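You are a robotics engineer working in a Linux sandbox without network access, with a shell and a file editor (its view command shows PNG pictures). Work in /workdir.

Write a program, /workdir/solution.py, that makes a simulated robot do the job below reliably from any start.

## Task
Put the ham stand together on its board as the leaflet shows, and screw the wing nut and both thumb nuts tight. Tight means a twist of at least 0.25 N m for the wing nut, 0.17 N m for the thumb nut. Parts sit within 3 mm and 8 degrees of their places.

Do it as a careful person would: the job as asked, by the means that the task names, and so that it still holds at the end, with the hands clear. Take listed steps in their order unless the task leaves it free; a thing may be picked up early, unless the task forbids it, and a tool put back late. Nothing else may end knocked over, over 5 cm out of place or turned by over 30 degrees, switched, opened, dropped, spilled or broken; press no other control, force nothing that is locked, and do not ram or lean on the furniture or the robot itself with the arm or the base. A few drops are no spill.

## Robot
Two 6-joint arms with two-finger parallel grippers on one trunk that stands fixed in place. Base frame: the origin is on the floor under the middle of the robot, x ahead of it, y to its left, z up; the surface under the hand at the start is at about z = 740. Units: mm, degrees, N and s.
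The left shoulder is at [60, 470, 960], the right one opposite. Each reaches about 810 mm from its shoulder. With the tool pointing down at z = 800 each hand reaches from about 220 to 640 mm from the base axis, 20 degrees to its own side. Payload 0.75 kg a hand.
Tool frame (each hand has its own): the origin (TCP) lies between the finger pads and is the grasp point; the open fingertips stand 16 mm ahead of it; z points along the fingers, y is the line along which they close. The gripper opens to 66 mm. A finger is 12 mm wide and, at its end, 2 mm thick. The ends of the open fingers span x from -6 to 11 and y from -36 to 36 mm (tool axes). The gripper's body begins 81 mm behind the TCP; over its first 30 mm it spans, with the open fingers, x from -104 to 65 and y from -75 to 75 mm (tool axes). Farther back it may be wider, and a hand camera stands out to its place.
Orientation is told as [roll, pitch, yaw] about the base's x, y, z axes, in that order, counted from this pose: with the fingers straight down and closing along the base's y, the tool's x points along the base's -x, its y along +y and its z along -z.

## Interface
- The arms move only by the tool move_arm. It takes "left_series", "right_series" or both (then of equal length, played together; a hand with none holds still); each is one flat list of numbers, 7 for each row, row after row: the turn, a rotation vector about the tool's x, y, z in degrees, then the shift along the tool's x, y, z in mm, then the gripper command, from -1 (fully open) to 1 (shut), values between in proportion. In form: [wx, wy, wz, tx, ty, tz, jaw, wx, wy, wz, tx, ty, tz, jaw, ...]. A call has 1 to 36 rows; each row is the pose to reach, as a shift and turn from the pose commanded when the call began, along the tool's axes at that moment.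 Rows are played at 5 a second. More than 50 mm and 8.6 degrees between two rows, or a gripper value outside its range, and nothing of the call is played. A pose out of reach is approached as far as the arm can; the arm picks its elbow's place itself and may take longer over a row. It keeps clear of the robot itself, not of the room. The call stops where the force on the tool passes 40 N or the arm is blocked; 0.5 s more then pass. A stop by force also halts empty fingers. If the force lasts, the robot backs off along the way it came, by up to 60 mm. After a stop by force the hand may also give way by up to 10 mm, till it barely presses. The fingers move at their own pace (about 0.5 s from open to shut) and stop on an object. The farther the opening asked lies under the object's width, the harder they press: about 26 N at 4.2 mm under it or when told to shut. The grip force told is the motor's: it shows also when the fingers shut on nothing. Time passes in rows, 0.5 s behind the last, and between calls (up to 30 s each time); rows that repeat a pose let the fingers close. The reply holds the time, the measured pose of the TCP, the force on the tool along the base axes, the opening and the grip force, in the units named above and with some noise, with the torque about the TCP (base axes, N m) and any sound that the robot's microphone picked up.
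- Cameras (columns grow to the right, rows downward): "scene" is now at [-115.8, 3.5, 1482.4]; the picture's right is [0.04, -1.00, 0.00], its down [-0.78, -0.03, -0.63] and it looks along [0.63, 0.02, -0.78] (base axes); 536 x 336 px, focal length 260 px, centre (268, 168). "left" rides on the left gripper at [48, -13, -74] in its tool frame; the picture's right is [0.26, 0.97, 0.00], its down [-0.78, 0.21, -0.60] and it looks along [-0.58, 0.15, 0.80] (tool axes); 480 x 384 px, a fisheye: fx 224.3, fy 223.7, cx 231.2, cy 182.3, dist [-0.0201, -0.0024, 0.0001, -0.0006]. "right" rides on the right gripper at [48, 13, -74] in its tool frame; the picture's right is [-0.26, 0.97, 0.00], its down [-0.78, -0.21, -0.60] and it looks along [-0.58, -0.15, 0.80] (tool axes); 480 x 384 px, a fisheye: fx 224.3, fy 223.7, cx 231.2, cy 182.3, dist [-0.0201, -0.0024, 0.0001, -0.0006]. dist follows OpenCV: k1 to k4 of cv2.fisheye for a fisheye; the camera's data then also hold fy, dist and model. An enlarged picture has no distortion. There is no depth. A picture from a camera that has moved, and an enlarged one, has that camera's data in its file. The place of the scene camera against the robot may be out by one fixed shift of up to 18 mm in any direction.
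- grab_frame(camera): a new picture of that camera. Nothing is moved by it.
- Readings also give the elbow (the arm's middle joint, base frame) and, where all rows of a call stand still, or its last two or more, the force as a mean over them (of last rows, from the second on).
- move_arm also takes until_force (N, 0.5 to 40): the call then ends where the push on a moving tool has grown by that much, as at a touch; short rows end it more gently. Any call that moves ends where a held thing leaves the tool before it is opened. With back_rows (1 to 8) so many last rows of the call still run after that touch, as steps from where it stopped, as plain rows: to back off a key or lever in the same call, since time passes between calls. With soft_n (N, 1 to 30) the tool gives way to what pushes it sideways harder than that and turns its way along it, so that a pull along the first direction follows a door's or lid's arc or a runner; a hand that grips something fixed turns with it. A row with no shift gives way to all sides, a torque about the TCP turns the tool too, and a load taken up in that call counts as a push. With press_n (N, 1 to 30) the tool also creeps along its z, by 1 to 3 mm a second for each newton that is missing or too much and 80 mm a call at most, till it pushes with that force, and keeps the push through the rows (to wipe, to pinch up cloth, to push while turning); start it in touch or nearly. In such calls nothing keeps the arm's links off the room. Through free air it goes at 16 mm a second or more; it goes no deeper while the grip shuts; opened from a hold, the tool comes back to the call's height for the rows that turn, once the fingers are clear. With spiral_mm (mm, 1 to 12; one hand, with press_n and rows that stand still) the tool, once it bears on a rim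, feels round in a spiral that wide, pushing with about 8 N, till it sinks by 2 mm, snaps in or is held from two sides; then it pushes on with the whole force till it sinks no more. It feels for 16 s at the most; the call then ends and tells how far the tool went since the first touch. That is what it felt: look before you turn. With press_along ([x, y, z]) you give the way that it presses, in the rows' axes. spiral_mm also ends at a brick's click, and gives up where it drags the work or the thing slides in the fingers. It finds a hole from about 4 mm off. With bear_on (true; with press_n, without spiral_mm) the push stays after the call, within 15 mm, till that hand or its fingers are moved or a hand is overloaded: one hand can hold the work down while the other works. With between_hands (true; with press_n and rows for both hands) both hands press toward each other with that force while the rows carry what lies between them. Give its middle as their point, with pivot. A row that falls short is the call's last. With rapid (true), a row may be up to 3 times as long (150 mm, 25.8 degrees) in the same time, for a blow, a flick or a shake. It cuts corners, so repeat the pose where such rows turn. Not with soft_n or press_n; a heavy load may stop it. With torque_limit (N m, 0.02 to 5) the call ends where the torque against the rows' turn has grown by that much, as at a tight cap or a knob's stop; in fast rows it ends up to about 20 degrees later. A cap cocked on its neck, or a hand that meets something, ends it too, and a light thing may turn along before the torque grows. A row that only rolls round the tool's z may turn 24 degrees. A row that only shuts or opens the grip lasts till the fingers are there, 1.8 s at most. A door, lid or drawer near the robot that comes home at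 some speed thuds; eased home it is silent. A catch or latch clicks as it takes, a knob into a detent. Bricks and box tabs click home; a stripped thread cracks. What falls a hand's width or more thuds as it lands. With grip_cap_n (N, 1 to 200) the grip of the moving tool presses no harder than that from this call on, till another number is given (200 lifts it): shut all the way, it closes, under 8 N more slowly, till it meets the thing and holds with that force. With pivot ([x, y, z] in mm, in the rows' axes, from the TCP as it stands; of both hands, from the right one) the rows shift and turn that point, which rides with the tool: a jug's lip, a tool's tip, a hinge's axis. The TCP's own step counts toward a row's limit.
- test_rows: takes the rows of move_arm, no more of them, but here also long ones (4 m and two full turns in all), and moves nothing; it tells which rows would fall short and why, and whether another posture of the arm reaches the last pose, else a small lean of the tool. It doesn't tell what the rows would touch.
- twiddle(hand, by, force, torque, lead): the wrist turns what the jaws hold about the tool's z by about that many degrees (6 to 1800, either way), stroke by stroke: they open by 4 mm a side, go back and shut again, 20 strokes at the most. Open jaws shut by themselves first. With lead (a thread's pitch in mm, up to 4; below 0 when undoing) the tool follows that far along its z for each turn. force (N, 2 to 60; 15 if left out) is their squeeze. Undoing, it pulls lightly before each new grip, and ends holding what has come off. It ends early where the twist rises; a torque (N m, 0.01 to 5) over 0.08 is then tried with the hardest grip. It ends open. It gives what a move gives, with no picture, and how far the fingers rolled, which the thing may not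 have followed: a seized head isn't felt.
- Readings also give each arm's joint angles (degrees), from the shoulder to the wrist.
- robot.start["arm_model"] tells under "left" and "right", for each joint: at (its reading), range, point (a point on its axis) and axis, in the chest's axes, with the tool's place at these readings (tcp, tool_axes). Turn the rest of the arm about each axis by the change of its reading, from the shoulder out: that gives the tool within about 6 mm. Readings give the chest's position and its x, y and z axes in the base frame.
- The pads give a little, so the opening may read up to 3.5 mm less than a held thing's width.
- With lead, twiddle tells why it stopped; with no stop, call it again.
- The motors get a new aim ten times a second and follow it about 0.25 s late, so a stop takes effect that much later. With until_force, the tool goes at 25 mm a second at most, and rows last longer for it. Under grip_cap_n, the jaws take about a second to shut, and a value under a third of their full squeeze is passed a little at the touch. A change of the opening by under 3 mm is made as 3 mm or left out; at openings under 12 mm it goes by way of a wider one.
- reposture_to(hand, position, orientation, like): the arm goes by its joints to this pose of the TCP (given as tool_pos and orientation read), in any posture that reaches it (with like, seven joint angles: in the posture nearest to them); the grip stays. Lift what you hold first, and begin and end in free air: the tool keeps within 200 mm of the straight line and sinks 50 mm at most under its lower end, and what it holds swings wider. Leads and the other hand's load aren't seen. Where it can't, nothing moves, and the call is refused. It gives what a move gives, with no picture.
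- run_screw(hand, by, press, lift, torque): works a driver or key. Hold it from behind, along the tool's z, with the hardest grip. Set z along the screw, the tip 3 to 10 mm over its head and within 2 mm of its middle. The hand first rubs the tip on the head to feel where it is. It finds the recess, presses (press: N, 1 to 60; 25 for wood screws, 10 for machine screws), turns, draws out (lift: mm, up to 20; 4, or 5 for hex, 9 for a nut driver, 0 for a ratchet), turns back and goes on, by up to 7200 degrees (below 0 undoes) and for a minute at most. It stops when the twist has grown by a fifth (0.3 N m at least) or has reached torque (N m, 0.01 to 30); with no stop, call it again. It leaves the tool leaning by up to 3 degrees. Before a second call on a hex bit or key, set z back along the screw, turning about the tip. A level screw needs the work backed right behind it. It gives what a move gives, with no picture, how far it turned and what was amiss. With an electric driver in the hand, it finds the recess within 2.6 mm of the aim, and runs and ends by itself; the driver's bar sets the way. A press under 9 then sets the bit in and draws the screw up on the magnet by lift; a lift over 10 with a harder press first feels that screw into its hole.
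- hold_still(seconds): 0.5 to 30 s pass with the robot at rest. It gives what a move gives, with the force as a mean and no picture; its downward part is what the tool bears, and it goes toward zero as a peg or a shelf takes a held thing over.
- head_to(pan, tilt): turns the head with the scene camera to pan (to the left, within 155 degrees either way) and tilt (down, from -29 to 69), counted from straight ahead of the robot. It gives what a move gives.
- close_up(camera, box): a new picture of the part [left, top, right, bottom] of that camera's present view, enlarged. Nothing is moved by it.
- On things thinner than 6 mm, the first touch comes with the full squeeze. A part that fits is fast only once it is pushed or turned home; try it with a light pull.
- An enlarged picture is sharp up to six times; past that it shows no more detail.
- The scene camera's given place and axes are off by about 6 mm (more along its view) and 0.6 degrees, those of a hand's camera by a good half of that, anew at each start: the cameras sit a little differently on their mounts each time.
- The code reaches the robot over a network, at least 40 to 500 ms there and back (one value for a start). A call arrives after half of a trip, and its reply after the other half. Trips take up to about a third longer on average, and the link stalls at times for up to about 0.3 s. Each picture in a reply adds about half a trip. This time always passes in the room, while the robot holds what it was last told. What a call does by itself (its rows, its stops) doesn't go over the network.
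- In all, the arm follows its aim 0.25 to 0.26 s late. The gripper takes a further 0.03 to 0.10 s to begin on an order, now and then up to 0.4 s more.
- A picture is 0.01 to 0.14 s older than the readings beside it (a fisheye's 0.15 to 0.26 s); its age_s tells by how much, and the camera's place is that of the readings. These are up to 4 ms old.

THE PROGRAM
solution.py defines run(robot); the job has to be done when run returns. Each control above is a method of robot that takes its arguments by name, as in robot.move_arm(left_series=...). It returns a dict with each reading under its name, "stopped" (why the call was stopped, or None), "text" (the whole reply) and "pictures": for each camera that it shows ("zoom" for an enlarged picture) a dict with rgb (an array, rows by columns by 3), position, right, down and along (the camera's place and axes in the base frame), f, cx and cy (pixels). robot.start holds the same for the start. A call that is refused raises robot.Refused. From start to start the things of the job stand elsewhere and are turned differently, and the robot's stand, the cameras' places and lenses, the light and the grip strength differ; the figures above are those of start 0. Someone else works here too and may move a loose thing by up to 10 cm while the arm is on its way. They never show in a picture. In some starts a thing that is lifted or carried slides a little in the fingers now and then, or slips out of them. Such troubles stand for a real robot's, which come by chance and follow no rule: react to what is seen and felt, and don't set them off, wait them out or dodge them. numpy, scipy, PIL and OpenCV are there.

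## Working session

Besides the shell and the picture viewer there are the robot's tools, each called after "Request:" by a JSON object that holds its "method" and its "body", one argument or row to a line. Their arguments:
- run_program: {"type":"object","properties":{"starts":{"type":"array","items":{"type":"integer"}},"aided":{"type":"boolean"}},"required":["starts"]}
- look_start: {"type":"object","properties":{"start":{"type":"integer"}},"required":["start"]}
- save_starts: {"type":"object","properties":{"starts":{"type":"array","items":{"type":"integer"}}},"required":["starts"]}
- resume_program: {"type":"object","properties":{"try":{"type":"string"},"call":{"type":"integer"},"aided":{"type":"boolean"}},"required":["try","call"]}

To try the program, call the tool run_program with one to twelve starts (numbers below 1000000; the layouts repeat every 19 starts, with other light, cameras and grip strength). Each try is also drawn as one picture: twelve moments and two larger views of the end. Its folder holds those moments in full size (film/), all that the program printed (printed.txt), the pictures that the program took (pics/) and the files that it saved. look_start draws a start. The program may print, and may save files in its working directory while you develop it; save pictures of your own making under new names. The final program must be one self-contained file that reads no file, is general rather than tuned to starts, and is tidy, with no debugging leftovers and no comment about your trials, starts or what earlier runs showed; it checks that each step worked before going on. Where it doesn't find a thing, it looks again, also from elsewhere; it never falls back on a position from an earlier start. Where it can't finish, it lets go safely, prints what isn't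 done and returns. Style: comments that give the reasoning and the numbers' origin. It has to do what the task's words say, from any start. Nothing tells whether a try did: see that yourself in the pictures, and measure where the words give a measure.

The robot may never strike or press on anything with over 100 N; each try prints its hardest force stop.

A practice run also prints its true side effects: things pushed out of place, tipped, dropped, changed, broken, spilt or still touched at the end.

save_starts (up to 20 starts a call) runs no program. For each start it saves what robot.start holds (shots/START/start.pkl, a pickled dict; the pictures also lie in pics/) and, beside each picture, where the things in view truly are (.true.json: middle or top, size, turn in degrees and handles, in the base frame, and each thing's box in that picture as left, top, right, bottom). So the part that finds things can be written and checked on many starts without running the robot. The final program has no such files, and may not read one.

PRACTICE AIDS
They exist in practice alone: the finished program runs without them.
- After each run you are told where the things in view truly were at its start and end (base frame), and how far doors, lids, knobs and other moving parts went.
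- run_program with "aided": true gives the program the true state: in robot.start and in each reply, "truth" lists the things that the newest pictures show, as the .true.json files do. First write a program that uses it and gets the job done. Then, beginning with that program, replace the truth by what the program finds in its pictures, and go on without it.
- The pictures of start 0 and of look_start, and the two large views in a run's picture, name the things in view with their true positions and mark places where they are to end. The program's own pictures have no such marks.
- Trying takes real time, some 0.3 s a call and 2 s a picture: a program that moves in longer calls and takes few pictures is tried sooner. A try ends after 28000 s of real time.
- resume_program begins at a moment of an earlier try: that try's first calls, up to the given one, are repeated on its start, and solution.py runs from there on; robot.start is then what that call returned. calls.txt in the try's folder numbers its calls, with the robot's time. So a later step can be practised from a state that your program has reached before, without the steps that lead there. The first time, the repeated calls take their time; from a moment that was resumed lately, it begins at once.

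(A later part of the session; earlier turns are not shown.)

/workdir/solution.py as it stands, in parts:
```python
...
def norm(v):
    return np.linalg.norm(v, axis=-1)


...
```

Request:
{"method": "run_program", "body": {
  "starts": [169,170,171,172,173,174,175,176,204,223]
}}

```text
start 169: the program ran to its end; ended at 1971 s after 909 calls; force stops 0; side effects: none; picture: runs/045_start169/film.png
truly, at the start (base frame, mm): ham stand board middle [472.0, -66.0, 844.0], turned -92.0 degrees; hip cradle middle [422.0, -443.0, 765.0], turned 2.0 degrees; drip dish middle [423.0, 229.0, 756.0], turned -93.0 degrees; dark upright middle [439.0, 357.0, 822.0], turned -173.0 degrees; stand arm middle [332.0, 318.0, 756.0], turned -93.0 degrees; hoof yoke middle [443.0, -355.0, 800.0], turned -90.0 degrees; clamp bar middle [275.0, -381.0, 746.0], turned -84.0 degrees; wing nut middle [431.0, 298.0, 756.0], turned -93.0 degrees; thumb nut middle [549.0, -376.0, 746.0], turned -22.0 degrees; thumb nut middle [450.0, -533.0, 752.0], turned -116.0 degrees; upright tray middle [382.0, 306.0, 746.0], turned -93.0 degrees; yoke tray middle [418.0, -430.0, 753.0], turned -90.0 degrees; ham stand leaflet middle [699.0, -60.0, 873.0], turned -88.0 degrees
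truly, at the end (base frame, mm): ham stand board middle [299.0, -35.0, 844.0], turned -92.0 degrees; hip cradle middle [293.0, -184.0, 789.0], turned 88.0 degrees; drip dish middle [300.0, -25.0, 780.0], turned 87.0 degrees; dark upright middle [305.0, 130.0, 846.0], turned -92.0 degrees; stand arm middle [305.0, 115.0, 920.0], turned -92.0 degrees; hoof yoke middle [303.0, 46.0, 964.0], turned 86.0 degrees; clamp bar middle [302.0, 46.0, 998.0], turned 177.0 degrees; wing nut middle [305.0, 130.0, 940.0], turned 40.0 degrees; thumb nut middle [267.0, 48.0, 1010.0], turned -2.0 degrees; thumb nut middle [339.0, 43.0, 1010.0], turned 125.0 degrees; bundle of envelopes middle [260.0, 800.0, 807.0], turned 80.0 degrees; yoke tray middle [416.0, -431.0, 753.0], turned -89.0 degrees; snake plant middle [490.0, 830.0, 1050.0], turned 0.0 degrees; right hall console drawer middle [346.0, 770.0, 712.0], slid to 0.0 (shut 0.0, open 125.0)
truly, parts that move: right hall console drawer slides from 0 (shut) to 125 (open) mm: 0 at the start, 0 to 0 on the way, 0 at the end
The wing nut is down after 5.7 turns, and took a twist of 0.38 N m.
The thumb nut is down after 5.6 turns, and took a twist of 0.26 N m.
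The thumb nut is down after 5.5 turns, and took a twist of 0.26 N m.
The ham stand is put together and its nuts are tight.

start 170: the program ran to its end; ended at 1972 s after 1001 calls; force stops 0; side effects: none; picture: runs/045_start170/film.png
truly, at the start (base frame, mm): ham stand board middle [413.0, 86.0, 844.0], turned -95.0 degrees; hip cradle middle [399.0, -319.0, 765.0], turned 80.0 degrees; drip dish middle [390.0, 375.0, 756.0], turned -157.0 degrees; dark upright middle [394.0, 537.0, 822.0], turned 86.0 degrees; stand arm middle [318.0, 470.0, 756.0], turned -90.0 degrees; hoof yoke middle [387.0, -226.0, 800.0], turned -95.0 degrees; clamp bar middle [292.0, -242.0, 752.0], turned -95.0 degrees; wing nut middle [454.0, 415.0, 756.0], turned 103.0 degrees; thumb nut middle [270.0, -324.0, 752.0], turned 161.0 degrees; thumb nut middle [285.0, -382.0, 752.0], turned -95.0 degrees; yoke tray middle [355.0, -298.0, 753.0], turned -95.0 degrees; upright tray middle [368.0, 460.0, 746.0], turned -90.0 degrees; ham stand leaflet middle [684.0, 14.0, 873.0], turned -78.0 degrees; yellow t-shirt middle [641.0, 568.0, 777.0], its own corners (two of the hem, then the upper outer ends) [[638.0, 572.0, 769.0], [647.0, 563.0, 746.0], [662.0, 637.0, 746.0], [652.0, 488.0, 766.0]], the middle of its top edge [703.0, 572.0, 750.0], 21% lying open
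truly, at the end (base frame, mm): ham stand board middle [318.0, 68.0, 844.0], turned -90.0 degrees; hip cradle middle [318.0, -81.0, 789.0], turned 90.0 degrees; drip dish middle [319.0, 77.0, 780.0], turned -156.0 degrees; dark upright middle [318.0, 233.0, 846.0], turned -90.0 degrees; stand arm middle [319.0, 218.0, 920.0], turned -90.0 degrees; hoof yoke middle [319.0, 148.0, 964.0], turned -90.0 degrees; clamp bar middle [318.0, 149.0, 998.0], turned 0.0 degrees; wing nut middle [318.0, 233.0, 940.0], turned 65.0 degrees; thumb nut middle [355.0, 148.0, 1010.0], turned -176.0 degrees; thumb nut middle [283.0, 148.0, 1010.0], turned 178.0 degrees; upright tray middle [368.0, 460.0, 746.0], turned -90.0 degrees
truly, parts that move: right hall console drawer slides from 0 (shut) to 125 (open) mm: 0 at the start, 0 to 0 on the way, 0 at the end
Trouble: stopped in row 4 (right hand): the held thing left the tool; the commanded pose is now the measured one
Trouble: stopped in row 7 (left hand): the held thing left the tool; the commanded pose is now the measured one
Trouble: the arm is out of sight
The wing nut is down after 5.7 turns, and took a twist of 0.38 N m.
The thumb nut is down after 5.6 turns, and took a twist of 0.26 N m.
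The thumb nut is down after 5.6 turns, and took a twist of 0.26 N m.
The ham stand is put together and its nuts are tight.

start 171: the program ran to its end; ended at 1842 s after 896 calls; force stops 0; side effects: none; picture: runs/045_start171/film.png
truly, at the start (base frame, mm): ham stand board middle [524.0, -22.0, 844.0], turned -89.0 degrees; hip cradle middle [501.0, -389.0, 765.0], turned -91.0 degrees; drip dish middle [522.0, 312.0, 756.0], turned 92.0 degrees; dark upright middle [480.0, 446.0, 822.0], turned 76.0 degrees; stand arm middle [414.0, 368.0, 756.0], turned -86.0 degrees; hoof yoke middle [493.0, -315.0, 800.0], turned -90.0 degrees; clamp bar middle [318.0, -270.0, 746.0], turned -117.0 degrees; wing nut middle [489.0, 383.0, 756.0], turned 114.0 degrees; thumb nut middle [338.0, -369.0, 746.0], turned 136.0 degrees; thumb nut middle [486.0, -464.0, 752.0], turned -86.0 degrees; upright tray middle [465.0, 362.0, 746.0], turned -86.0 degrees
truly, at the end (base frame, mm): ham stand board middle [342.0, 5.0, 844.0], turned -88.0 degrees; hip cradle middle [347.0, -144.0, 789.0], turned 92.0 degrees; drip dish middle [343.0, 14.0, 780.0], turned 63.0 degrees; dark upright middle [337.0, 170.0, 846.0], turned -88.0 degrees; stand arm middle [338.0, 155.0, 920.0], turned -88.0 degrees; hoof yoke middle [340.0, 85.0, 964.0], turned -89.0 degrees; clamp bar middle [339.0, 85.0, 998.0], turned -178.0 degrees; wing nut middle [336.0, 170.0, 940.0], turned -147.0 degrees; thumb nut middle [304.0, 84.0, 1010.0], turned 75.0 degrees; thumb nut middle [376.0, 86.0, 1010.0], turned 91.0 degrees; bundle of envelopes middle [310.0, 850.0, 807.0], turned 80.0 degrees; yoke tray middle [466.0, -390.0, 753.0], turned -89.0 degrees
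truly, parts that move: right hall console drawer slides from 0 (shut) to 125 (open) mm: 0 at the start, 0 to 0 on the way, 0 at the end
The wing nut is down after 5.7 turns, and took a twist of 0.38 N m.
Trouble: stopped in row 5 (right hand): the held thing left the tool; the commanded pose is now the measured one
The thumb nut is down after 5.6 turns, and took a twist of 0.26 N m.
The thumb nut is down after 5.6 turns, and took a twist of 0.26 N m.
The ham stand is put together and its nuts are tight.

start 172: the program ran to its end; ended at 1750 s after 842 calls; force stops 0; side effects: none; picture: runs/045_start172/film.png
truly, at the start (base frame, mm): ham stand board middle [407.0, 99.0, 844.0], turned -88.0 degrees; hip cradle middle [392.0, -288.0, 765.0], turned 81.0 degrees; drip dish middle [413.0, 385.0, 756.0], turned -90.0 degrees; dark upright middle [418.0, 530.0, 822.0], turned -90.0 degrees; stand arm middle [318.0, 470.0, 756.0], turned -90.0 degrees; hoof yoke middle [393.0, -205.0, 800.0], turned -90.0 degrees; clamp bar middle [300.0, -230.0, 752.0], turned -90.0 degrees; wing nut middle [418.0, 455.0, 756.0], turned -90.0 degrees; thumb nut middle [481.0, -160.0, 746.0], turned 158.0 degrees; thumb nut middle [255.0, -372.0, 746.0], turned -147.0 degrees; yoke tray middle [368.0, -280.0, 753.0], turned -90.0 degrees; upright tray middle [368.0, 460.0, 746.0], turned -90.0 degrees; ham stand leaflet middle [686.0, 52.0, 873.0], turned -81.0 degrees; yellow t-shirt middle [641.0, 568.0, 777.0], its own corners (two of the hem, then the upper outer ends) [[638.0, 572.0, 769.0], [647.0, 563.0, 746.0], [662.0, 637.0, 746.0], [652.0, 488.0, 766.0]], the middle of its top edge [703.0, 572.0, 750.0], 21% lying open; white wash basket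 middle [648.0, 575.0, 780.0], turned 0.0 degrees
truly, at the end (base frame, mm): ham stand board middle [312.0, 80.0, 844.0], turned -89.0 degrees; hip cradle middle [315.0, -71.0, 789.0], turned 91.0 degrees; drip dish middle [313.0, 90.0, 780.0], turned -148.0 degrees; dark upright middle [308.0, 244.0, 846.0], turned 92.0 degrees; stand arm middle [309.0, 229.0, 920.0], turned -88.0 degrees; hoof yoke middle [311.0, 159.0, 964.0], turned -90.0 degrees; clamp bar middle [310.0, 160.0, 998.0], turned -180.0 degrees; wing nut middle [308.0, 245.0, 940.0], turned -126.0 degrees; thumb nut middle [275.0, 159.0, 1010.0], turned 130.0 degrees; thumb nut middle [347.0, 159.0, 1010.0], turned -135.0 degrees; upright tray middle [368.0, 460.0, 746.0], turned -90.0 degrees
truly, parts that move: right hall console drawer slides from 0 (shut) to 125 (open) mm: 0 at the start, 0 to 0 on the way, 0 at the end
The wing nut is down after 5.7 turns, and took a twist of 0.38 N m.
The thumb nut is down after 5.5 turns, and took a twist of 0.26 N m.
The thumb nut is down after 5.5 turns, and took a twist of 0.26 N m.
The ham stand is put together and its nuts are tight.

start 173: the program ran to its end; ended at 1747 s after 937 calls; force stops 0; side effects: none; picture: runs/045_start173/film.png
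truly, at the start (base frame, mm): ham stand board middle [517.0, -24.0, 844.0], turned -89.0 degrees; hip cradle middle [516.0, -437.0, 765.0], turned -32.0 degrees; drip dish middle [499.0, 278.0, 756.0], turned -173.0 degrees; dark upright middle [518.0, 430.0, 822.0], turned -90.0 degrees; stand arm middle [418.0, 370.0, 756.0], turned -90.0 degrees; hoof yoke middle [493.0, -305.0, 800.0], turned -90.0 degrees; clamp bar middle [323.0, -433.0, 746.0], turned -90.0 degrees; wing nut middle [582.0, 337.0, 753.0], turned 174.0 degrees; thumb nut middle [590.0, -276.0, 746.0], turned -178.0 degrees; thumb nut middle [396.0, -473.0, 752.0], turned -117.0 degrees; yoke tray middle [468.0, -380.0, 753.0], turned -90.0 degrees; upright tray middle [468.0, 360.0, 746.0], turned -90.0 degrees; ham stand leaflet middle [773.0, -10.0, 873.0], turned -93.0 degrees
truly, at the end (base frame, mm): ham stand board middle [345.0, 13.0, 844.0], turned -88.0 degrees; hip cradle middle [350.0, -137.0, 789.0], turned 92.0 degrees; drip dish middle [345.0, 22.0, 780.0], turned 98.0 degrees; dark upright middle [340.0, 177.0, 846.0], turned 92.0 degrees; stand arm middle [341.0, 162.0, 920.0], turned -88.0 degrees; hoof yoke middle [343.0, 92.0, 964.0], turned -90.0 degrees; clamp bar middle [343.0, 93.0, 998.0], turned 0.0 degrees; wing nut middle [341.0, 178.0, 940.0], turned -131.0 degrees; thumb nut middle [307.0, 92.0, 1010.0], turned -85.0 degrees; thumb nut middle [379.0, 92.0, 1010.0], turned -107.0 degrees; bundle of envelopes middle [310.0, 850.0, 807.0], turned 80.0 degrees; coin middle [100.0, 848.0, 809.0], turned 80.0 degrees
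truly, parts that move: right hall console drawer slides from 0 (shut) to 125 (open) mm: 0 at the start, 0 to 0 on the way, 0 at the end
The wing nut is down after 5.7 turns, and took a twist of 0.38 N m.
The thumb nut is down after 5.6 turns, and took a twist of 0.26 N m.
The thumb nut is down after 5.6 turns, and took a twist of 0.26 N m.
The ham stand is put together and its nuts are tight.

start 174: the program ran to its end; ended at 1923 s after 862 calls; force stops 0; side effects: none; picture: runs/045_start174/film.png
truly, at the start (base frame, mm): ham stand board middle [512.0, -5.0, 844.0], turned -92.0 degrees; hip cradle middle [522.0, -425.0, 765.0], turned -77.0 degrees; drip dish middle [478.0, 288.0, 756.0], turned -89.0 degrees; dark upright middle [488.0, 391.0, 822.0], turned -80.0 degrees; stand arm middle [382.0, 372.0, 756.0], turned -89.0 degrees; hoof yoke middle [485.0, -306.0, 800.0], turned -77.0 degrees; clamp bar middle [316.0, -282.0, 746.0], turned -98.0 degrees; wing nut middle [433.0, 358.0, 756.0], turned 116.0 degrees; thumb nut middle [313.0, -427.0, 746.0], turned -16.0 degrees; thumb nut middle [445.0, -452.0, 752.0], turned 87.0 degrees; yoke tray middle [477.0, -384.0, 753.0], turned -77.0 degrees; upright tray middle [433.0, 362.0, 746.0], turned -89.0 degrees
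truly, at the end (base frame, mm): ham stand board middle [344.0, 7.0, 844.0], turned -87.0 degrees; hip cradle middle [352.0, -142.0, 789.0], turned 93.0 degrees; drip dish middle [345.0, 16.0, 780.0], turned 123.0 degrees; dark upright middle [337.0, 173.0, 846.0], turned 93.0 degrees; stand arm middle [338.0, 157.0, 920.0], turned -87.0 degrees; hoof yoke middle [342.0, 87.0, 964.0], turned -88.0 degrees; clamp bar middle [341.0, 87.0, 998.0], turned 3.0 degrees; wing nut middle [336.0, 172.0, 940.0], turned -134.0 degrees; thumb nut middle [306.0, 85.0, 1010.0], turned -85.0 degrees; thumb nut middle [378.0, 88.0, 1010.0], turned 46.0 degrees; bundle of envelopes middle [310.0, 850.0, 807.0], turned 80.0 degrees; upright tray middle [433.0, 366.0, 746.0], turned -90.0 degrees
truly, parts that move: right hall console drawer slides from 0 (shut) to 125 (open) mm: 0 at the start, 0 to 0 on the way, 0 at the end
The wing nut is down after 5.7 turns, and took a twist of 0.38 N m.
The thumb nut is down after 5.6 turns, and took a twist of 0.26 N m.
The thumb nut is down after 5.5 turns, and took a twist of 0.26 N m.
The ham stand is put together and its nuts are tight.

start 175: the program ran to its end; ended at 1902 s after 820 calls; force stops 0; side effects: none; picture: runs/045_start175/film.png
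truly, at the start (base frame, mm): ham stand board middle [467.0, 96.0, 844.0], turned -94.0 degrees; hip cradle middle [548.0, -285.0, 759.0], turned 89.0 degrees; drip dish middle [463.0, 385.0, 756.0], turned -90.0 degrees; dark upright middle [468.0, 530.0, 822.0], turned -90.0 degrees; stand arm middle [368.0, 470.0, 756.0], turned -90.0 degrees; hoof yoke middle [430.0, -196.0, 800.0], turned -92.0 degrees; clamp bar middle [374.0, -252.0, 752.0], turned -174.0 degrees; wing nut middle [425.0, 453.0, 756.0], turned 156.0 degrees; thumb nut middle [420.0, -319.0, 752.0], turned 22.0 degrees; thumb nut middle [337.0, -357.0, 752.0], turned -92.0 degrees; yoke tray middle [402.0, -270.0, 753.0], turned -92.0 degrees; upright tray middle [418.0, 460.0, 746.0], turned -90.0 degrees
truly, at the end (base frame, mm): ham stand board middle [310.0, 92.0, 844.0], turned -90.0 degrees; hip cradle middle [310.0, -57.0, 789.0], turned 90.0 degrees; drip dish middle [310.0, 102.0, 780.0], turned -60.0 degrees; dark upright middle [310.0, 256.0, 846.0], turned 90.0 degrees; stand arm middle [310.0, 242.0, 920.0], turned -90.0 degrees; hoof yoke middle [310.0, 172.0, 964.0], turned -91.0 degrees; clamp bar middle [310.0, 171.0, 998.0], turned -1.0 degrees; wing nut middle [309.0, 257.0, 940.0], turned -126.0 degrees; thumb nut middle [274.0, 173.0, 1010.0], turned 56.0 degrees; thumb nut middle [346.0, 171.0, 1010.0], turned -138.0 degrees; upright tray middle [418.0, 460.0, 746.0], turned -90.0 degrees
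truly, parts that move: right hall console drawer slides from 0 (shut) to 125 (open) mm: 0 at the start, 0 to 0 on the way, 0 at the end
The wing nut is down after 5.7 turns, and took a twist of 0.38 N m.
The thumb nut is down after 5.6 turns, and took a twist of 0.26 N m.
The thumb nut is down after 5.6 turns, and took a twist of 0.26 N m.
The ham stand is put together and its nuts are tight.

start 176: the program ran to its end; ended at 1952 s after 955 calls; force stops 0; side effects: none; picture: runs/045_start176/film.png
truly, at the start (base frame, mm): ham stand board middle [508.0, 93.0, 844.0], turned -83.0 degrees; hip cradle middle [597.0, -285.0, 759.0], turned -73.0 degrees; drip dish middle [495.0, 385.0, 756.0], turned -90.0 degrees; dark upright middle [472.0, 543.0, 822.0], turned -58.0 degrees; stand arm middle [400.0, 471.0, 756.0], turned -90.0 degrees; hoof yoke middle [493.0, -205.0, 800.0], turned -90.0 degrees; clamp bar middle [325.0, -156.0, 746.0], turned 24.0 degrees; wing nut middle [382.0, 366.0, 756.0], turned -10.0 degrees; thumb nut middle [341.0, -286.0, 746.0], turned 72.0 degrees; thumb nut middle [512.0, -380.0, 752.0], turned -103.0 degrees; yoke tray middle [468.0, -280.0, 753.0], turned -90.0 degrees; upright tray middle [450.0, 461.0, 746.0], turned -90.0 degrees
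truly, at the end (base frame, mm): ham stand board middle [372.0, 74.0, 844.0], turned -85.0 degrees; hip cradle middle [385.0, -75.0, 789.0], turned -85.0 degrees; drip dish middle [372.0, 83.0, 780.0], turned -85.0 degrees; dark upright middle [358.0, 238.0, 846.0], turned 95.0 degrees; stand arm middle [360.0, 223.0, 920.0], turned -85.0 degrees; hoof yoke middle [366.0, 153.0, 964.0], turned -87.0 degrees; clamp bar middle [365.0, 153.0, 998.0], turned 3.0 degrees; wing nut middle [357.0, 239.0, 940.0], turned -126.0 degrees; thumb nut middle [330.0, 151.0, 1010.0], turned -163.0 degrees; thumb nut middle [402.0, 156.0, 1010.0], turned -69.0 degrees; upright tray middle [452.0, 460.0, 746.0], turned -90.0 degrees
truly, parts that move: right hall console drawer slides from 0 (shut) to 125 (open) mm: 0 at the start, 0 to 0 on the way, 0 at the end
The wing nut is down after 5.7 turns, and took a twist of 0.38 N m.
The thumb nut is down after 5.9 turns, and took a twist of 0.26 N m.
The thumb nut is down after 5.7 turns, and took a twist of 0.26 N m.
The ham stand is put together and its nuts are tight.

start 204: the program ran to its end; ended at 1693 s after 802 calls; force stops 0; side effects: none; picture: runs/045_start204/film.png
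truly, at the start (base frame, mm): ham stand board middle [433.0, -58.0, 844.0], turned 78.0 degrees; hip cradle middle [556.0, -454.0, 759.0], turned -80.0 degrees; drip dish middle [463.0, 235.0, 756.0], turned -90.0 degrees; dark upright middle [447.0, 394.0, 822.0], turned -146.0 degrees; stand arm middle [368.0, 320.0, 756.0], turned -90.0 degrees; hoof yoke middle [427.0, -351.0, 800.0], turned -91.0 degrees; clamp bar middle [334.0, -375.0, 752.0], turned -91.0 degrees; wing nut middle [468.0, 305.0, 756.0], turned -90.0 degrees; thumb nut middle [391.0, -485.0, 752.0], turned 35.0 degrees; thumb nut middle [339.0, -515.0, 752.0], turned -91.0 degrees; yoke tray middle [402.0, -426.0, 753.0], turned -91.0 degrees; upright tray middle [418.0, 310.0, 746.0], turned -90.0 degrees
truly, at the end (base frame, mm): ham stand board middle [429.0, -56.0, 844.0], turned 57.0 degrees; hip cradle middle [512.0, 69.0, 789.0], turned 57.0 degrees; drip dish middle [425.0, -65.0, 780.0], turned 147.0 degrees; dark upright middle [339.0, -193.0, 846.0], turned -123.0 degrees; stand arm middle [347.0, -181.0, 920.0], turned 57.0 degrees; hoof yoke middle [385.0, -122.0, 964.0], turned -125.0 degrees; clamp bar middle [385.0, -121.0, 998.0], turned -34.0 degrees; wing nut middle [338.0, -193.0, 940.0], turned 140.0 degrees; thumb nut middle [356.0, -101.0, 1010.0], turned -127.0 degrees; thumb nut middle [415.0, -142.0, 1010.0], turned 158.0 degrees; bundle of envelopes middle [260.0, 800.0, 807.0], turned 80.0 degrees; yoke tray middle [400.0, -426.0, 753.0], turned -90.0 degrees; snake plant middle [490.0, 830.0, 1050.0], turned 0.0 degrees
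truly, parts that move: right hall console drawer slides from 0 (shut) to 125 (open) mm: 0 at the start, 0 to 0 on the way, 0 at the end
The wing nut is down after 5.7 turns, and took a twist of 0.38 N m.
The thumb nut is down after 5.6 turns, and took a twist of 0.26 N m.
The thumb nut is down after 5.6 turns, and took a twist of 0.26 N m.
The ham stand is put together and its nuts are tight.

start 223: the program ran to its end; ended at 1743 s after 823 calls; force stops 0; side effects: none; picture: runs/045_start223/film.png
truly, at the start (base frame, mm): ham stand board middle [433.0, -58.0, 844.0], turned 78.0 degrees; hip cradle middle [556.0, -454.0, 759.0], turned -80.0 degrees; drip dish middle [463.0, 235.0, 756.0], turned -90.0 degrees; dark upright middle [447.0, 394.0, 822.0], turned -146.0 degrees; stand arm middle [368.0, 320.0, 756.0], turned -90.0 degrees; hoof yoke middle [427.0, -351.0, 800.0], turned -91.0 degrees; clamp bar middle [334.0, -375.0, 752.0], turned -91.0 degrees; wing nut middle [468.0, 305.0, 756.0], turned -90.0 degrees; thumb nut middle [391.0, -485.0, 752.0], turned 35.0 degrees; thumb nut middle [339.0, -515.0, 752.0], turned -91.0 degrees; upright tray middle [418.0, 310.0, 746.0], turned -90.0 degrees; yoke tray middle [402.0, -426.0, 753.0], turned -91.0 degrees; ham stand leaflet middle [738.0, -60.0, 873.0], turned -90.0 degrees
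truly, at the end (base frame, mm): ham stand board middle [421.0, -47.0, 844.0], turned 55.0 degrees; hip cradle middle [508.0, 76.0, 789.0], turned 55.0 degrees; drip dish middle [417.0, -56.0, 780.0], turned 174.0 degrees; dark upright middle [326.0, -183.0, 846.0], turned -124.0 degrees; stand arm middle [336.0, -170.0, 920.0], turned 55.0 degrees; hoof yoke middle [375.0, -113.0, 964.0], turned -126.0 degrees; clamp bar middle [375.0, -112.0, 998.0], turned -35.0 degrees; wing nut middle [327.0, -183.0, 940.0], turned -37.0 degrees; thumb nut middle [346.0, -91.0, 1010.0], turned -124.0 degrees; thumb nut middle [404.0, -134.0, 1010.0], turned 95.0 degrees; bundle of envelopes middle [260.0, 800.0, 807.0], turned 80.0 degrees; yoke tray middle [399.0, -426.0, 753.0], turned -90.0 degrees; snake plant middle [490.0, 830.0, 1050.0], turned 0.0 degrees
truly, parts that move: right hall console drawer slides from 0 (shut) to 125 (open) mm: 0 at the start, 0 to 0 on the way, 0 at the end
The wing nut is down after 5.7 turns, and took a twist of 0.38 N m.
The thumb nut is down after 5.6 turns, and took a twist of 0.26 N m.
Trouble: the thumb nut is out of sight
The thumb nut is down after 5.6 turns, and took a twist of 0.26 N m.
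The ham stand is put together and its nuts are tight.
```

```bash
cd /workdir; cat > /tmp/chk.py <<'EOF'
import numpy as np
# per try: board, cradle, dish, upright, arm, yoke, bar, wing nut, thumb nuts (x, y, turn) from the replies
T = {
158:[(308,73,-89),(310,-77,90),(310,82,1),(307,237,-89),(307,223,-89),(308,153,-91),(308,153,0),(306,238,0),(344,152,0),(272,154,0)],
159:[(348,15,-90),(347,-134,-90),(349,26,0),(349,180,90),(349,165,-90),(349,96,-92),(349,96,178),(349,180,0),(313,97,0),(385,94,0)],
160:[(357,35,-81),(380,-112,99),(356,44,0),(333,199,-81),(335,184,-82),(346,115,-83),(346,115,8),(332,198,0),(382,119,0),(310,111,0)],
161:[(351,10,-88),(356,-139,92),(351,19,0),(347,175,92),(346,159,-89),(348,90,-90),(348,89,-179),(346,175,0),(312,89,0),(384,90,0)],
162:[(313,4,-86),(324,-146,94),(313,12,0),(300,169,95),(302,153,-85),(308,84,-88),(308,84,3),(301,169,0),(272,82,0),(344,85,0)],
163:[(318,16,-92),(312,-133,-92),(319,25,0),(325,181,88),(325,165,-92),(323,96,86),(322,95,177),(324,181,0),(287,98,0),(359,93,0)],
164:[(308,76,-89),(310,-73,90),(308,85,0),(306,241,-89),(307,226,-89),(308,156,-91),(307,157,-1),(306,241,0),(344,155,0),(272,157,0)],
165:[(288,-41,-90),(289,-191,-90),(289,-33,0),(288,124,90),(288,108,-90),(288,38,88),(288,38,-3),(288,124,0),(252,39,0),(324,37,0)],
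167:[(361,48,-85),(374,-102,95),(360,57,0),(347,212,94),(349,197,-85),(355,128,-87),(355,127,-176),(347,212,0),(391,130,0),(319,125,0)],
168:[(345,12,-91),(344,-137,89),(347,22,0),(348,177,89),(348,163,-91),(347,92,-93),(347,92,177),(348,177,0),(311,94,0),(383,91,0)],
169:[(299,-35,-92),(293,-184,88),(300,-25,0),(305,130,-92),(305,115,-92),(303,46,86),(302,46,177),(305,130,0),(267,48,0),(339,43,0)],
170:[(318,68,-90),(318,-81,90),(319,77,0),(318,233,-90),(319,218,-90),(319,148,-90),(318,149,0),(318,233,0),(355,148,0),(283,148,0)],
171:[(342,5,-88),(347,-144,92),(343,14,0),(337,170,-88),(338,155,-88),(340,85,-89),(339,85,-178),(336,170,0),(304,84,0),(376,86,0)],
172:[(312,80,-89),(315,-71,91),(313,90,0),(308,244,92),(309,229,-88),(311,159,-90),(310,160,-180),(308,245,0),(275,159,0),(347,159,0)],
173:[(345,13,-88),(350,-137,92),(345,22,0),(340,177,92),(341,162,-88),(343,92,-90),(343,93,0),(341,178,0),(307,92,0),(379,92,0)],
174:[(344,7,-87),(352,-142,93),(345,16,0),(337,173,93),(338,157,-87),(342,87,-88),(341,87,3),(336,172,0),(306,85,0),(378,88,0)],
175:[(310,92,-90),(310,-57,90),(310,102,0),(310,256,90),(310,242,-90),(310,172,-91),(310,171,-1),(309,257,0),(274,173,0),(346,171,0)],
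176:[(372,74,-85),(385,-75,-85),(372,83,0),(358,238,95),(360,223,-85),(366,153,-87),(365,153,3),(357,239,0),(330,151,0),(402,156,0)],
204:[(429,-56,57),(512,69,57),(425,-65,0),(339,-193,-123),(347,-181,57),(385,-122,-125),(385,-121,-34),(338,-193,0),(356,-101,0),(415,-142,0)],
223:[(421,-47,55),(508,76,55),(417,-56,0),(326,-183,-124),(336,-170,55),(375,-113,-126),(375,-112,-35),(327,-183,0),(346,-91,0),(404,-134,0)],
}
names='cradle dish upright arm yoke bar wing thumbA thumbB'.split()
P=[];A=[]
for k,r in T.items():
    r=np.array(r,float); b=r[0]; t=np.radians(b[2]); R=np.array([[np.cos(t),np.sin(t)],[-np.sin(t),np.cos(t)]])
    p=(r[1:,:2]-b[:2])@R.T
    if p[7,1]>p[8,1]: p[[7,8]]=p[[8,7]]
    P.append(p); A.append((r[1:,2]-b[2]+45)%90-45)
P=np.array(P);A=np.array(A)
nom=np.array([(150,0),(-10,0),(-165,0),(-150,0),(-80,0),(-80,0),(-165,0),(-80,-36),(-80,36)])
for i,n in enumerate(names):
    d=np.linalg.norm(P[:,i]-nom[i],axis=1)
    print(f'{n:8s} mean {P[:,i].mean(0).round(1)} worst off {d.max():.1f} mm', f'worst turn {abs(A[:,i]).max():.0f}' if n in('cradle','upright','arm','yoke','bar') else '')
EOF
python3 /tmp/chk.py
md5sum solution.py runs/044_start158/solution.py runs/045_start223/solution.py
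grep -nE "^(import|from) |open\(|imread|imwrite|pickle|truth|# DEV|np\.save|np\.load" solution.py
grep -niE "\b(trial|trials|start [0-9]+|run [0-9]+|earlier run|layout|debug|todo)\b" solution.py
grep -c "left the tool" runs/04[45]_*/printed.txt | grep -v ":0"; grep -c "out of sight" runs/04[45]_*/printed.txt | grep -v ":0"
```

```text
cradle   mean [149.6  -0.2] worst off 1.9 mm worst turn 1
dish     mean [-9.3  0.6] worst off 2.4 mm 
upright  mean [-164.9    0.6] worst off 2.1 mm worst turn 1
arm      mean [-149.7    0.8] worst off 2.0 mm worst turn 1
yoke     mean [-80.    0.9] worst off 2.2 mm worst turn 2
bar      mean [-79.9   0.5] worst off 2.1 mm worst turn 3
wing     mean [-165.1    0.2] worst off 1.8 mm 
thumbA   mean [-80.8 -35.1] worst off 2.8 mm 
thumbB   mean [-78.8  36.9] worst off 2.8 mm 
6e3e3035955ce50c1cb5acc17ff833af  solution.py
6e3e3035955ce50c1cb5acc17ff833af  runs/044_start158/solution.py
6e3e3035955ce50c1cb5acc17ff833af  runs/045_start223/solution.py
10:import collections
11:import contextlib
12:import copy
13:import functools
14:import itertools
16:import cv2
17:import numpy as np
18:from scipy.sparse.csgraph import dijkstra
19:from scipy.spatial import ConvexHull
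20:from scipy.spatial.transform import Rotation
596:    for trial in tried:
597:        if len(chosen) < 3 and all(norm((trial - other) * size) > 3 for other in chosen):
598:            chosen.append(trial)
599:    return [root @ modes.T @ trial for trial in chosen], size[0]
1595:class Layout:
1927:        self.layout = Layout(self.table, self.hands)
1945:        bodies = self.layout.bodies(hand.held) + self.other(hand).bodies()
1978:        self.layout.plan_board()
2002:            self.layout.plan_board()
2009:            hand = self.layout.nearest_hand(pose(point))
2036:        hand = self.layout.nearest_hand(thing.T)
2090:            turn = -yaw_of(inv(self.layout.seat_pose(thing, planned=True)) @ transfer.target)
2144:        board, layout = self.table.board, self.layout
2145:        pair = layout.plan_drag()
2155:        poses = [between(board.T, layout.way[0], share) for share in np.linspace(0, 1, 17)[1:]]
2159:            layout.way.pop(0)
2175:        if not layout.way:      # the board has left room behind it
2187:                thing.loosen(self.layout.seats[thing].play * share)
2194:        entry = self.layout.seats[thing].entry
2195:        pins = carry(self.layout.seat_pose(thing), np.outer([entry, min(0, entry - 50)], UP))
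2204:        return self.layout.seat_pose(thing) @ pose(UP * height) @ inv(thing.value)
2209:        entry, tolerance = self.layout.seats[thing].entry, 0.7 if thing.kind in THREADS else 1.0
2220:        seat = self.layout.seats[thing]
2231:        thing, layout = hand.held, self.layout
2232:        entry = layout.seats[thing].entry
2235:            hand.sink(layout.height(thing) - entry + 8, 3.0)
2237:            if layout.height(thing) < entry - 2.5:
2246:        thing, layout = hand.held, self.layout
2249:            if layout.height(thing) < rest + 12:
2252:                hand.glide(self.tool_for(thing, max(rest + 7, layout.height(thing) - 60)), 5.0, until_force=8)
2261:                if not layout.is_on_pins(thing):
2264:            hand.touch_down(np.clip(layout.height(thing) - rest, 0, 12))
2266:            if layout.height(thing) < rest + LEEWAY:    # a last bit it slides by itself, once the hand is off
2271:        thing, layout = hand.held, self.layout
2272:        if not layout.is_on_pins(thing):
2280:            if layout.height(thing) > layout.seats[thing].entry - 2:
2284:        self.let_go(hand, layout.seats[thing].base)
2291:        layout = self.layout
2292:        on_pins = layout.is_on_pins(thing) or self.turns[thing] > 1
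2296:        if on_pins and layout.standoff(thing) < LEEWAY + 1.5 * self.refits[thing]:
2299:        transfer = layout.plan_step(thing, thing.T, turning=False)
2308:            transfer.hand.lift(max(5.0, layout.seats[thing].entry + HOVER - layout.height(thing)))
2314:                self.layout.settle(thing)
2323:        height = self.slack and np.clip(self.layout.height(self.slack), 0, self.layout.seats[self.slack].entry)
2325:            self.layout.settle(thing, height if thing is self.slack else 0.0)
2334:        T = self.layout.seat_pose(nut) @ flat(z=6 + FINGERTIP, yaw=yaw_of(self.layout.offset(nut))) @ pose(R=DOWN)
2362:        if self.layout.height(nut) > thread.length - 1.5:   # the thread may not have taken yet
2389:        hand, thread, rise = self.layout.nearest_hand(nut.T), THREADS[nut.kind], nut.kind.height + 15
2409:        if self.layout.height(nut) > 2.5 and self.turns[nut] < 0.6 * due:
2420:            twist = yaw_of(inv(self.layout.seat_pose(yoke, planned=True)) @ yoke.T)
2422:            transfer = plan_transfer(self.hands, bar.shape, choices, bar.T, [bar.T], 0, self.layout.bodies(bar))
2437:        return [t for t in self.layout.seats if t not in self.stand]
2454:        if self.layout.way:
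2463:        transfer = self.layout.plan_step(thing, thing.T)
2474:        layout = self.layout
2477:            return layout.way.clear()
2479:            if thing.found and layout.is_swept(thing, thing.T):
2480:                transfer = layout.plan_move(thing, layout.spots(thing, [layout.nearest_hand(thing.T)]))
2481:                return self.fetch(thing, transfer) if transfer else layout.plan_board(fixed=thing)
2486:        layout = self.layout
2487:        step = None if layout.is_on_board(thing) else layout.plan_step(thing, thing.T)
2489:            hop = layout.plan_hop(thing)
2552:                offset = self.layout.offset(thing)
runs/044_start159/printed.txt:1
runs/044_start160/printed.txt:3
runs/045_start170/printed.txt:2
runs/045_start171/printed.txt:1
runs/044_start158/printed.txt:1
runs/044_start161/printed.txt:1
runs/044_start163/printed.txt:1
runs/044_start168/printed.txt:1
runs/045_start170/printed.txt:1
runs/045_start223/printed.txt:1
```

View /workdir/runs/045_start223/film.png

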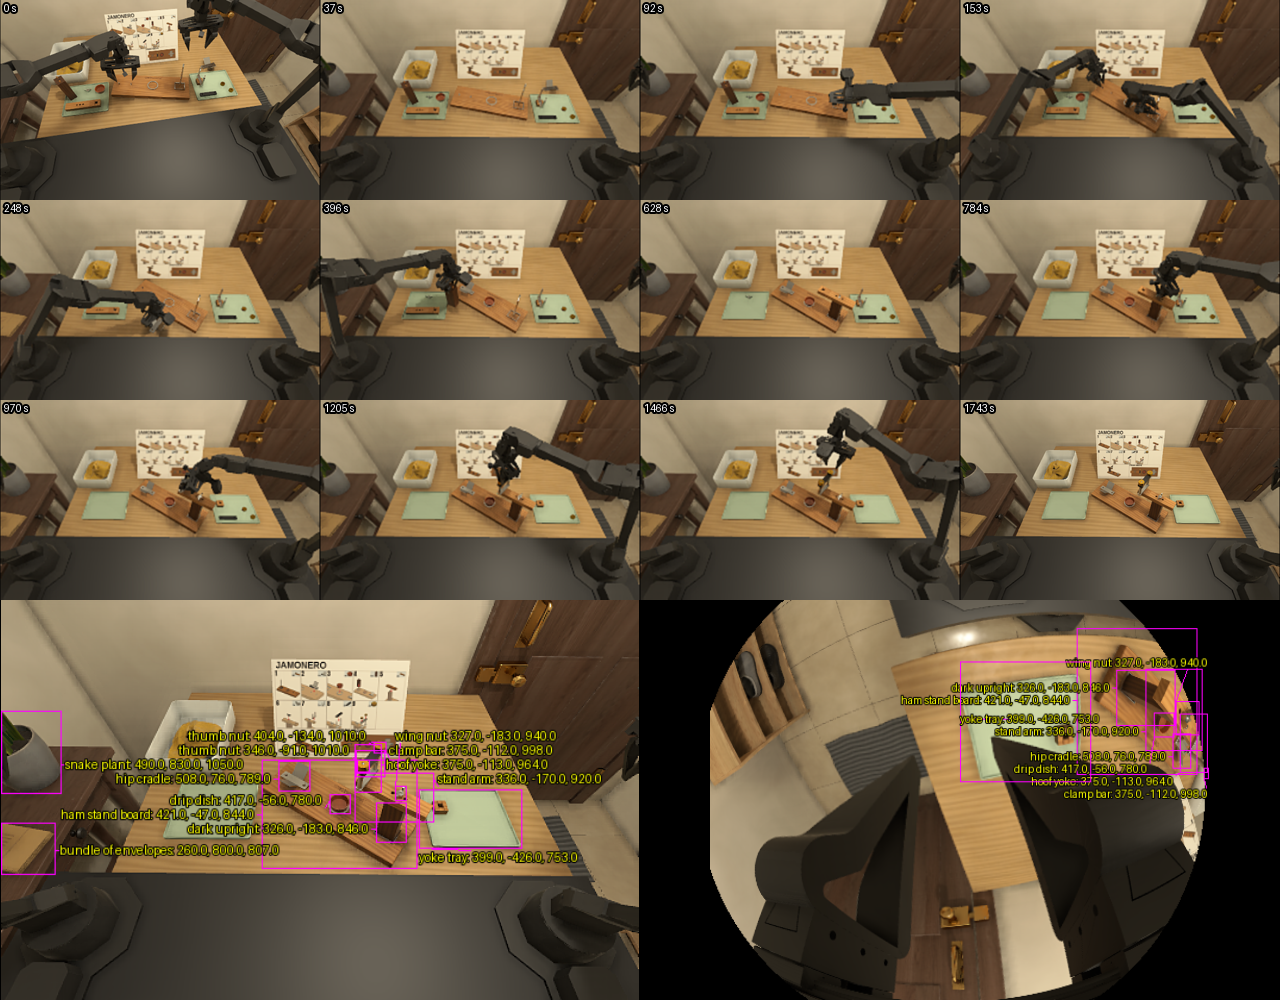

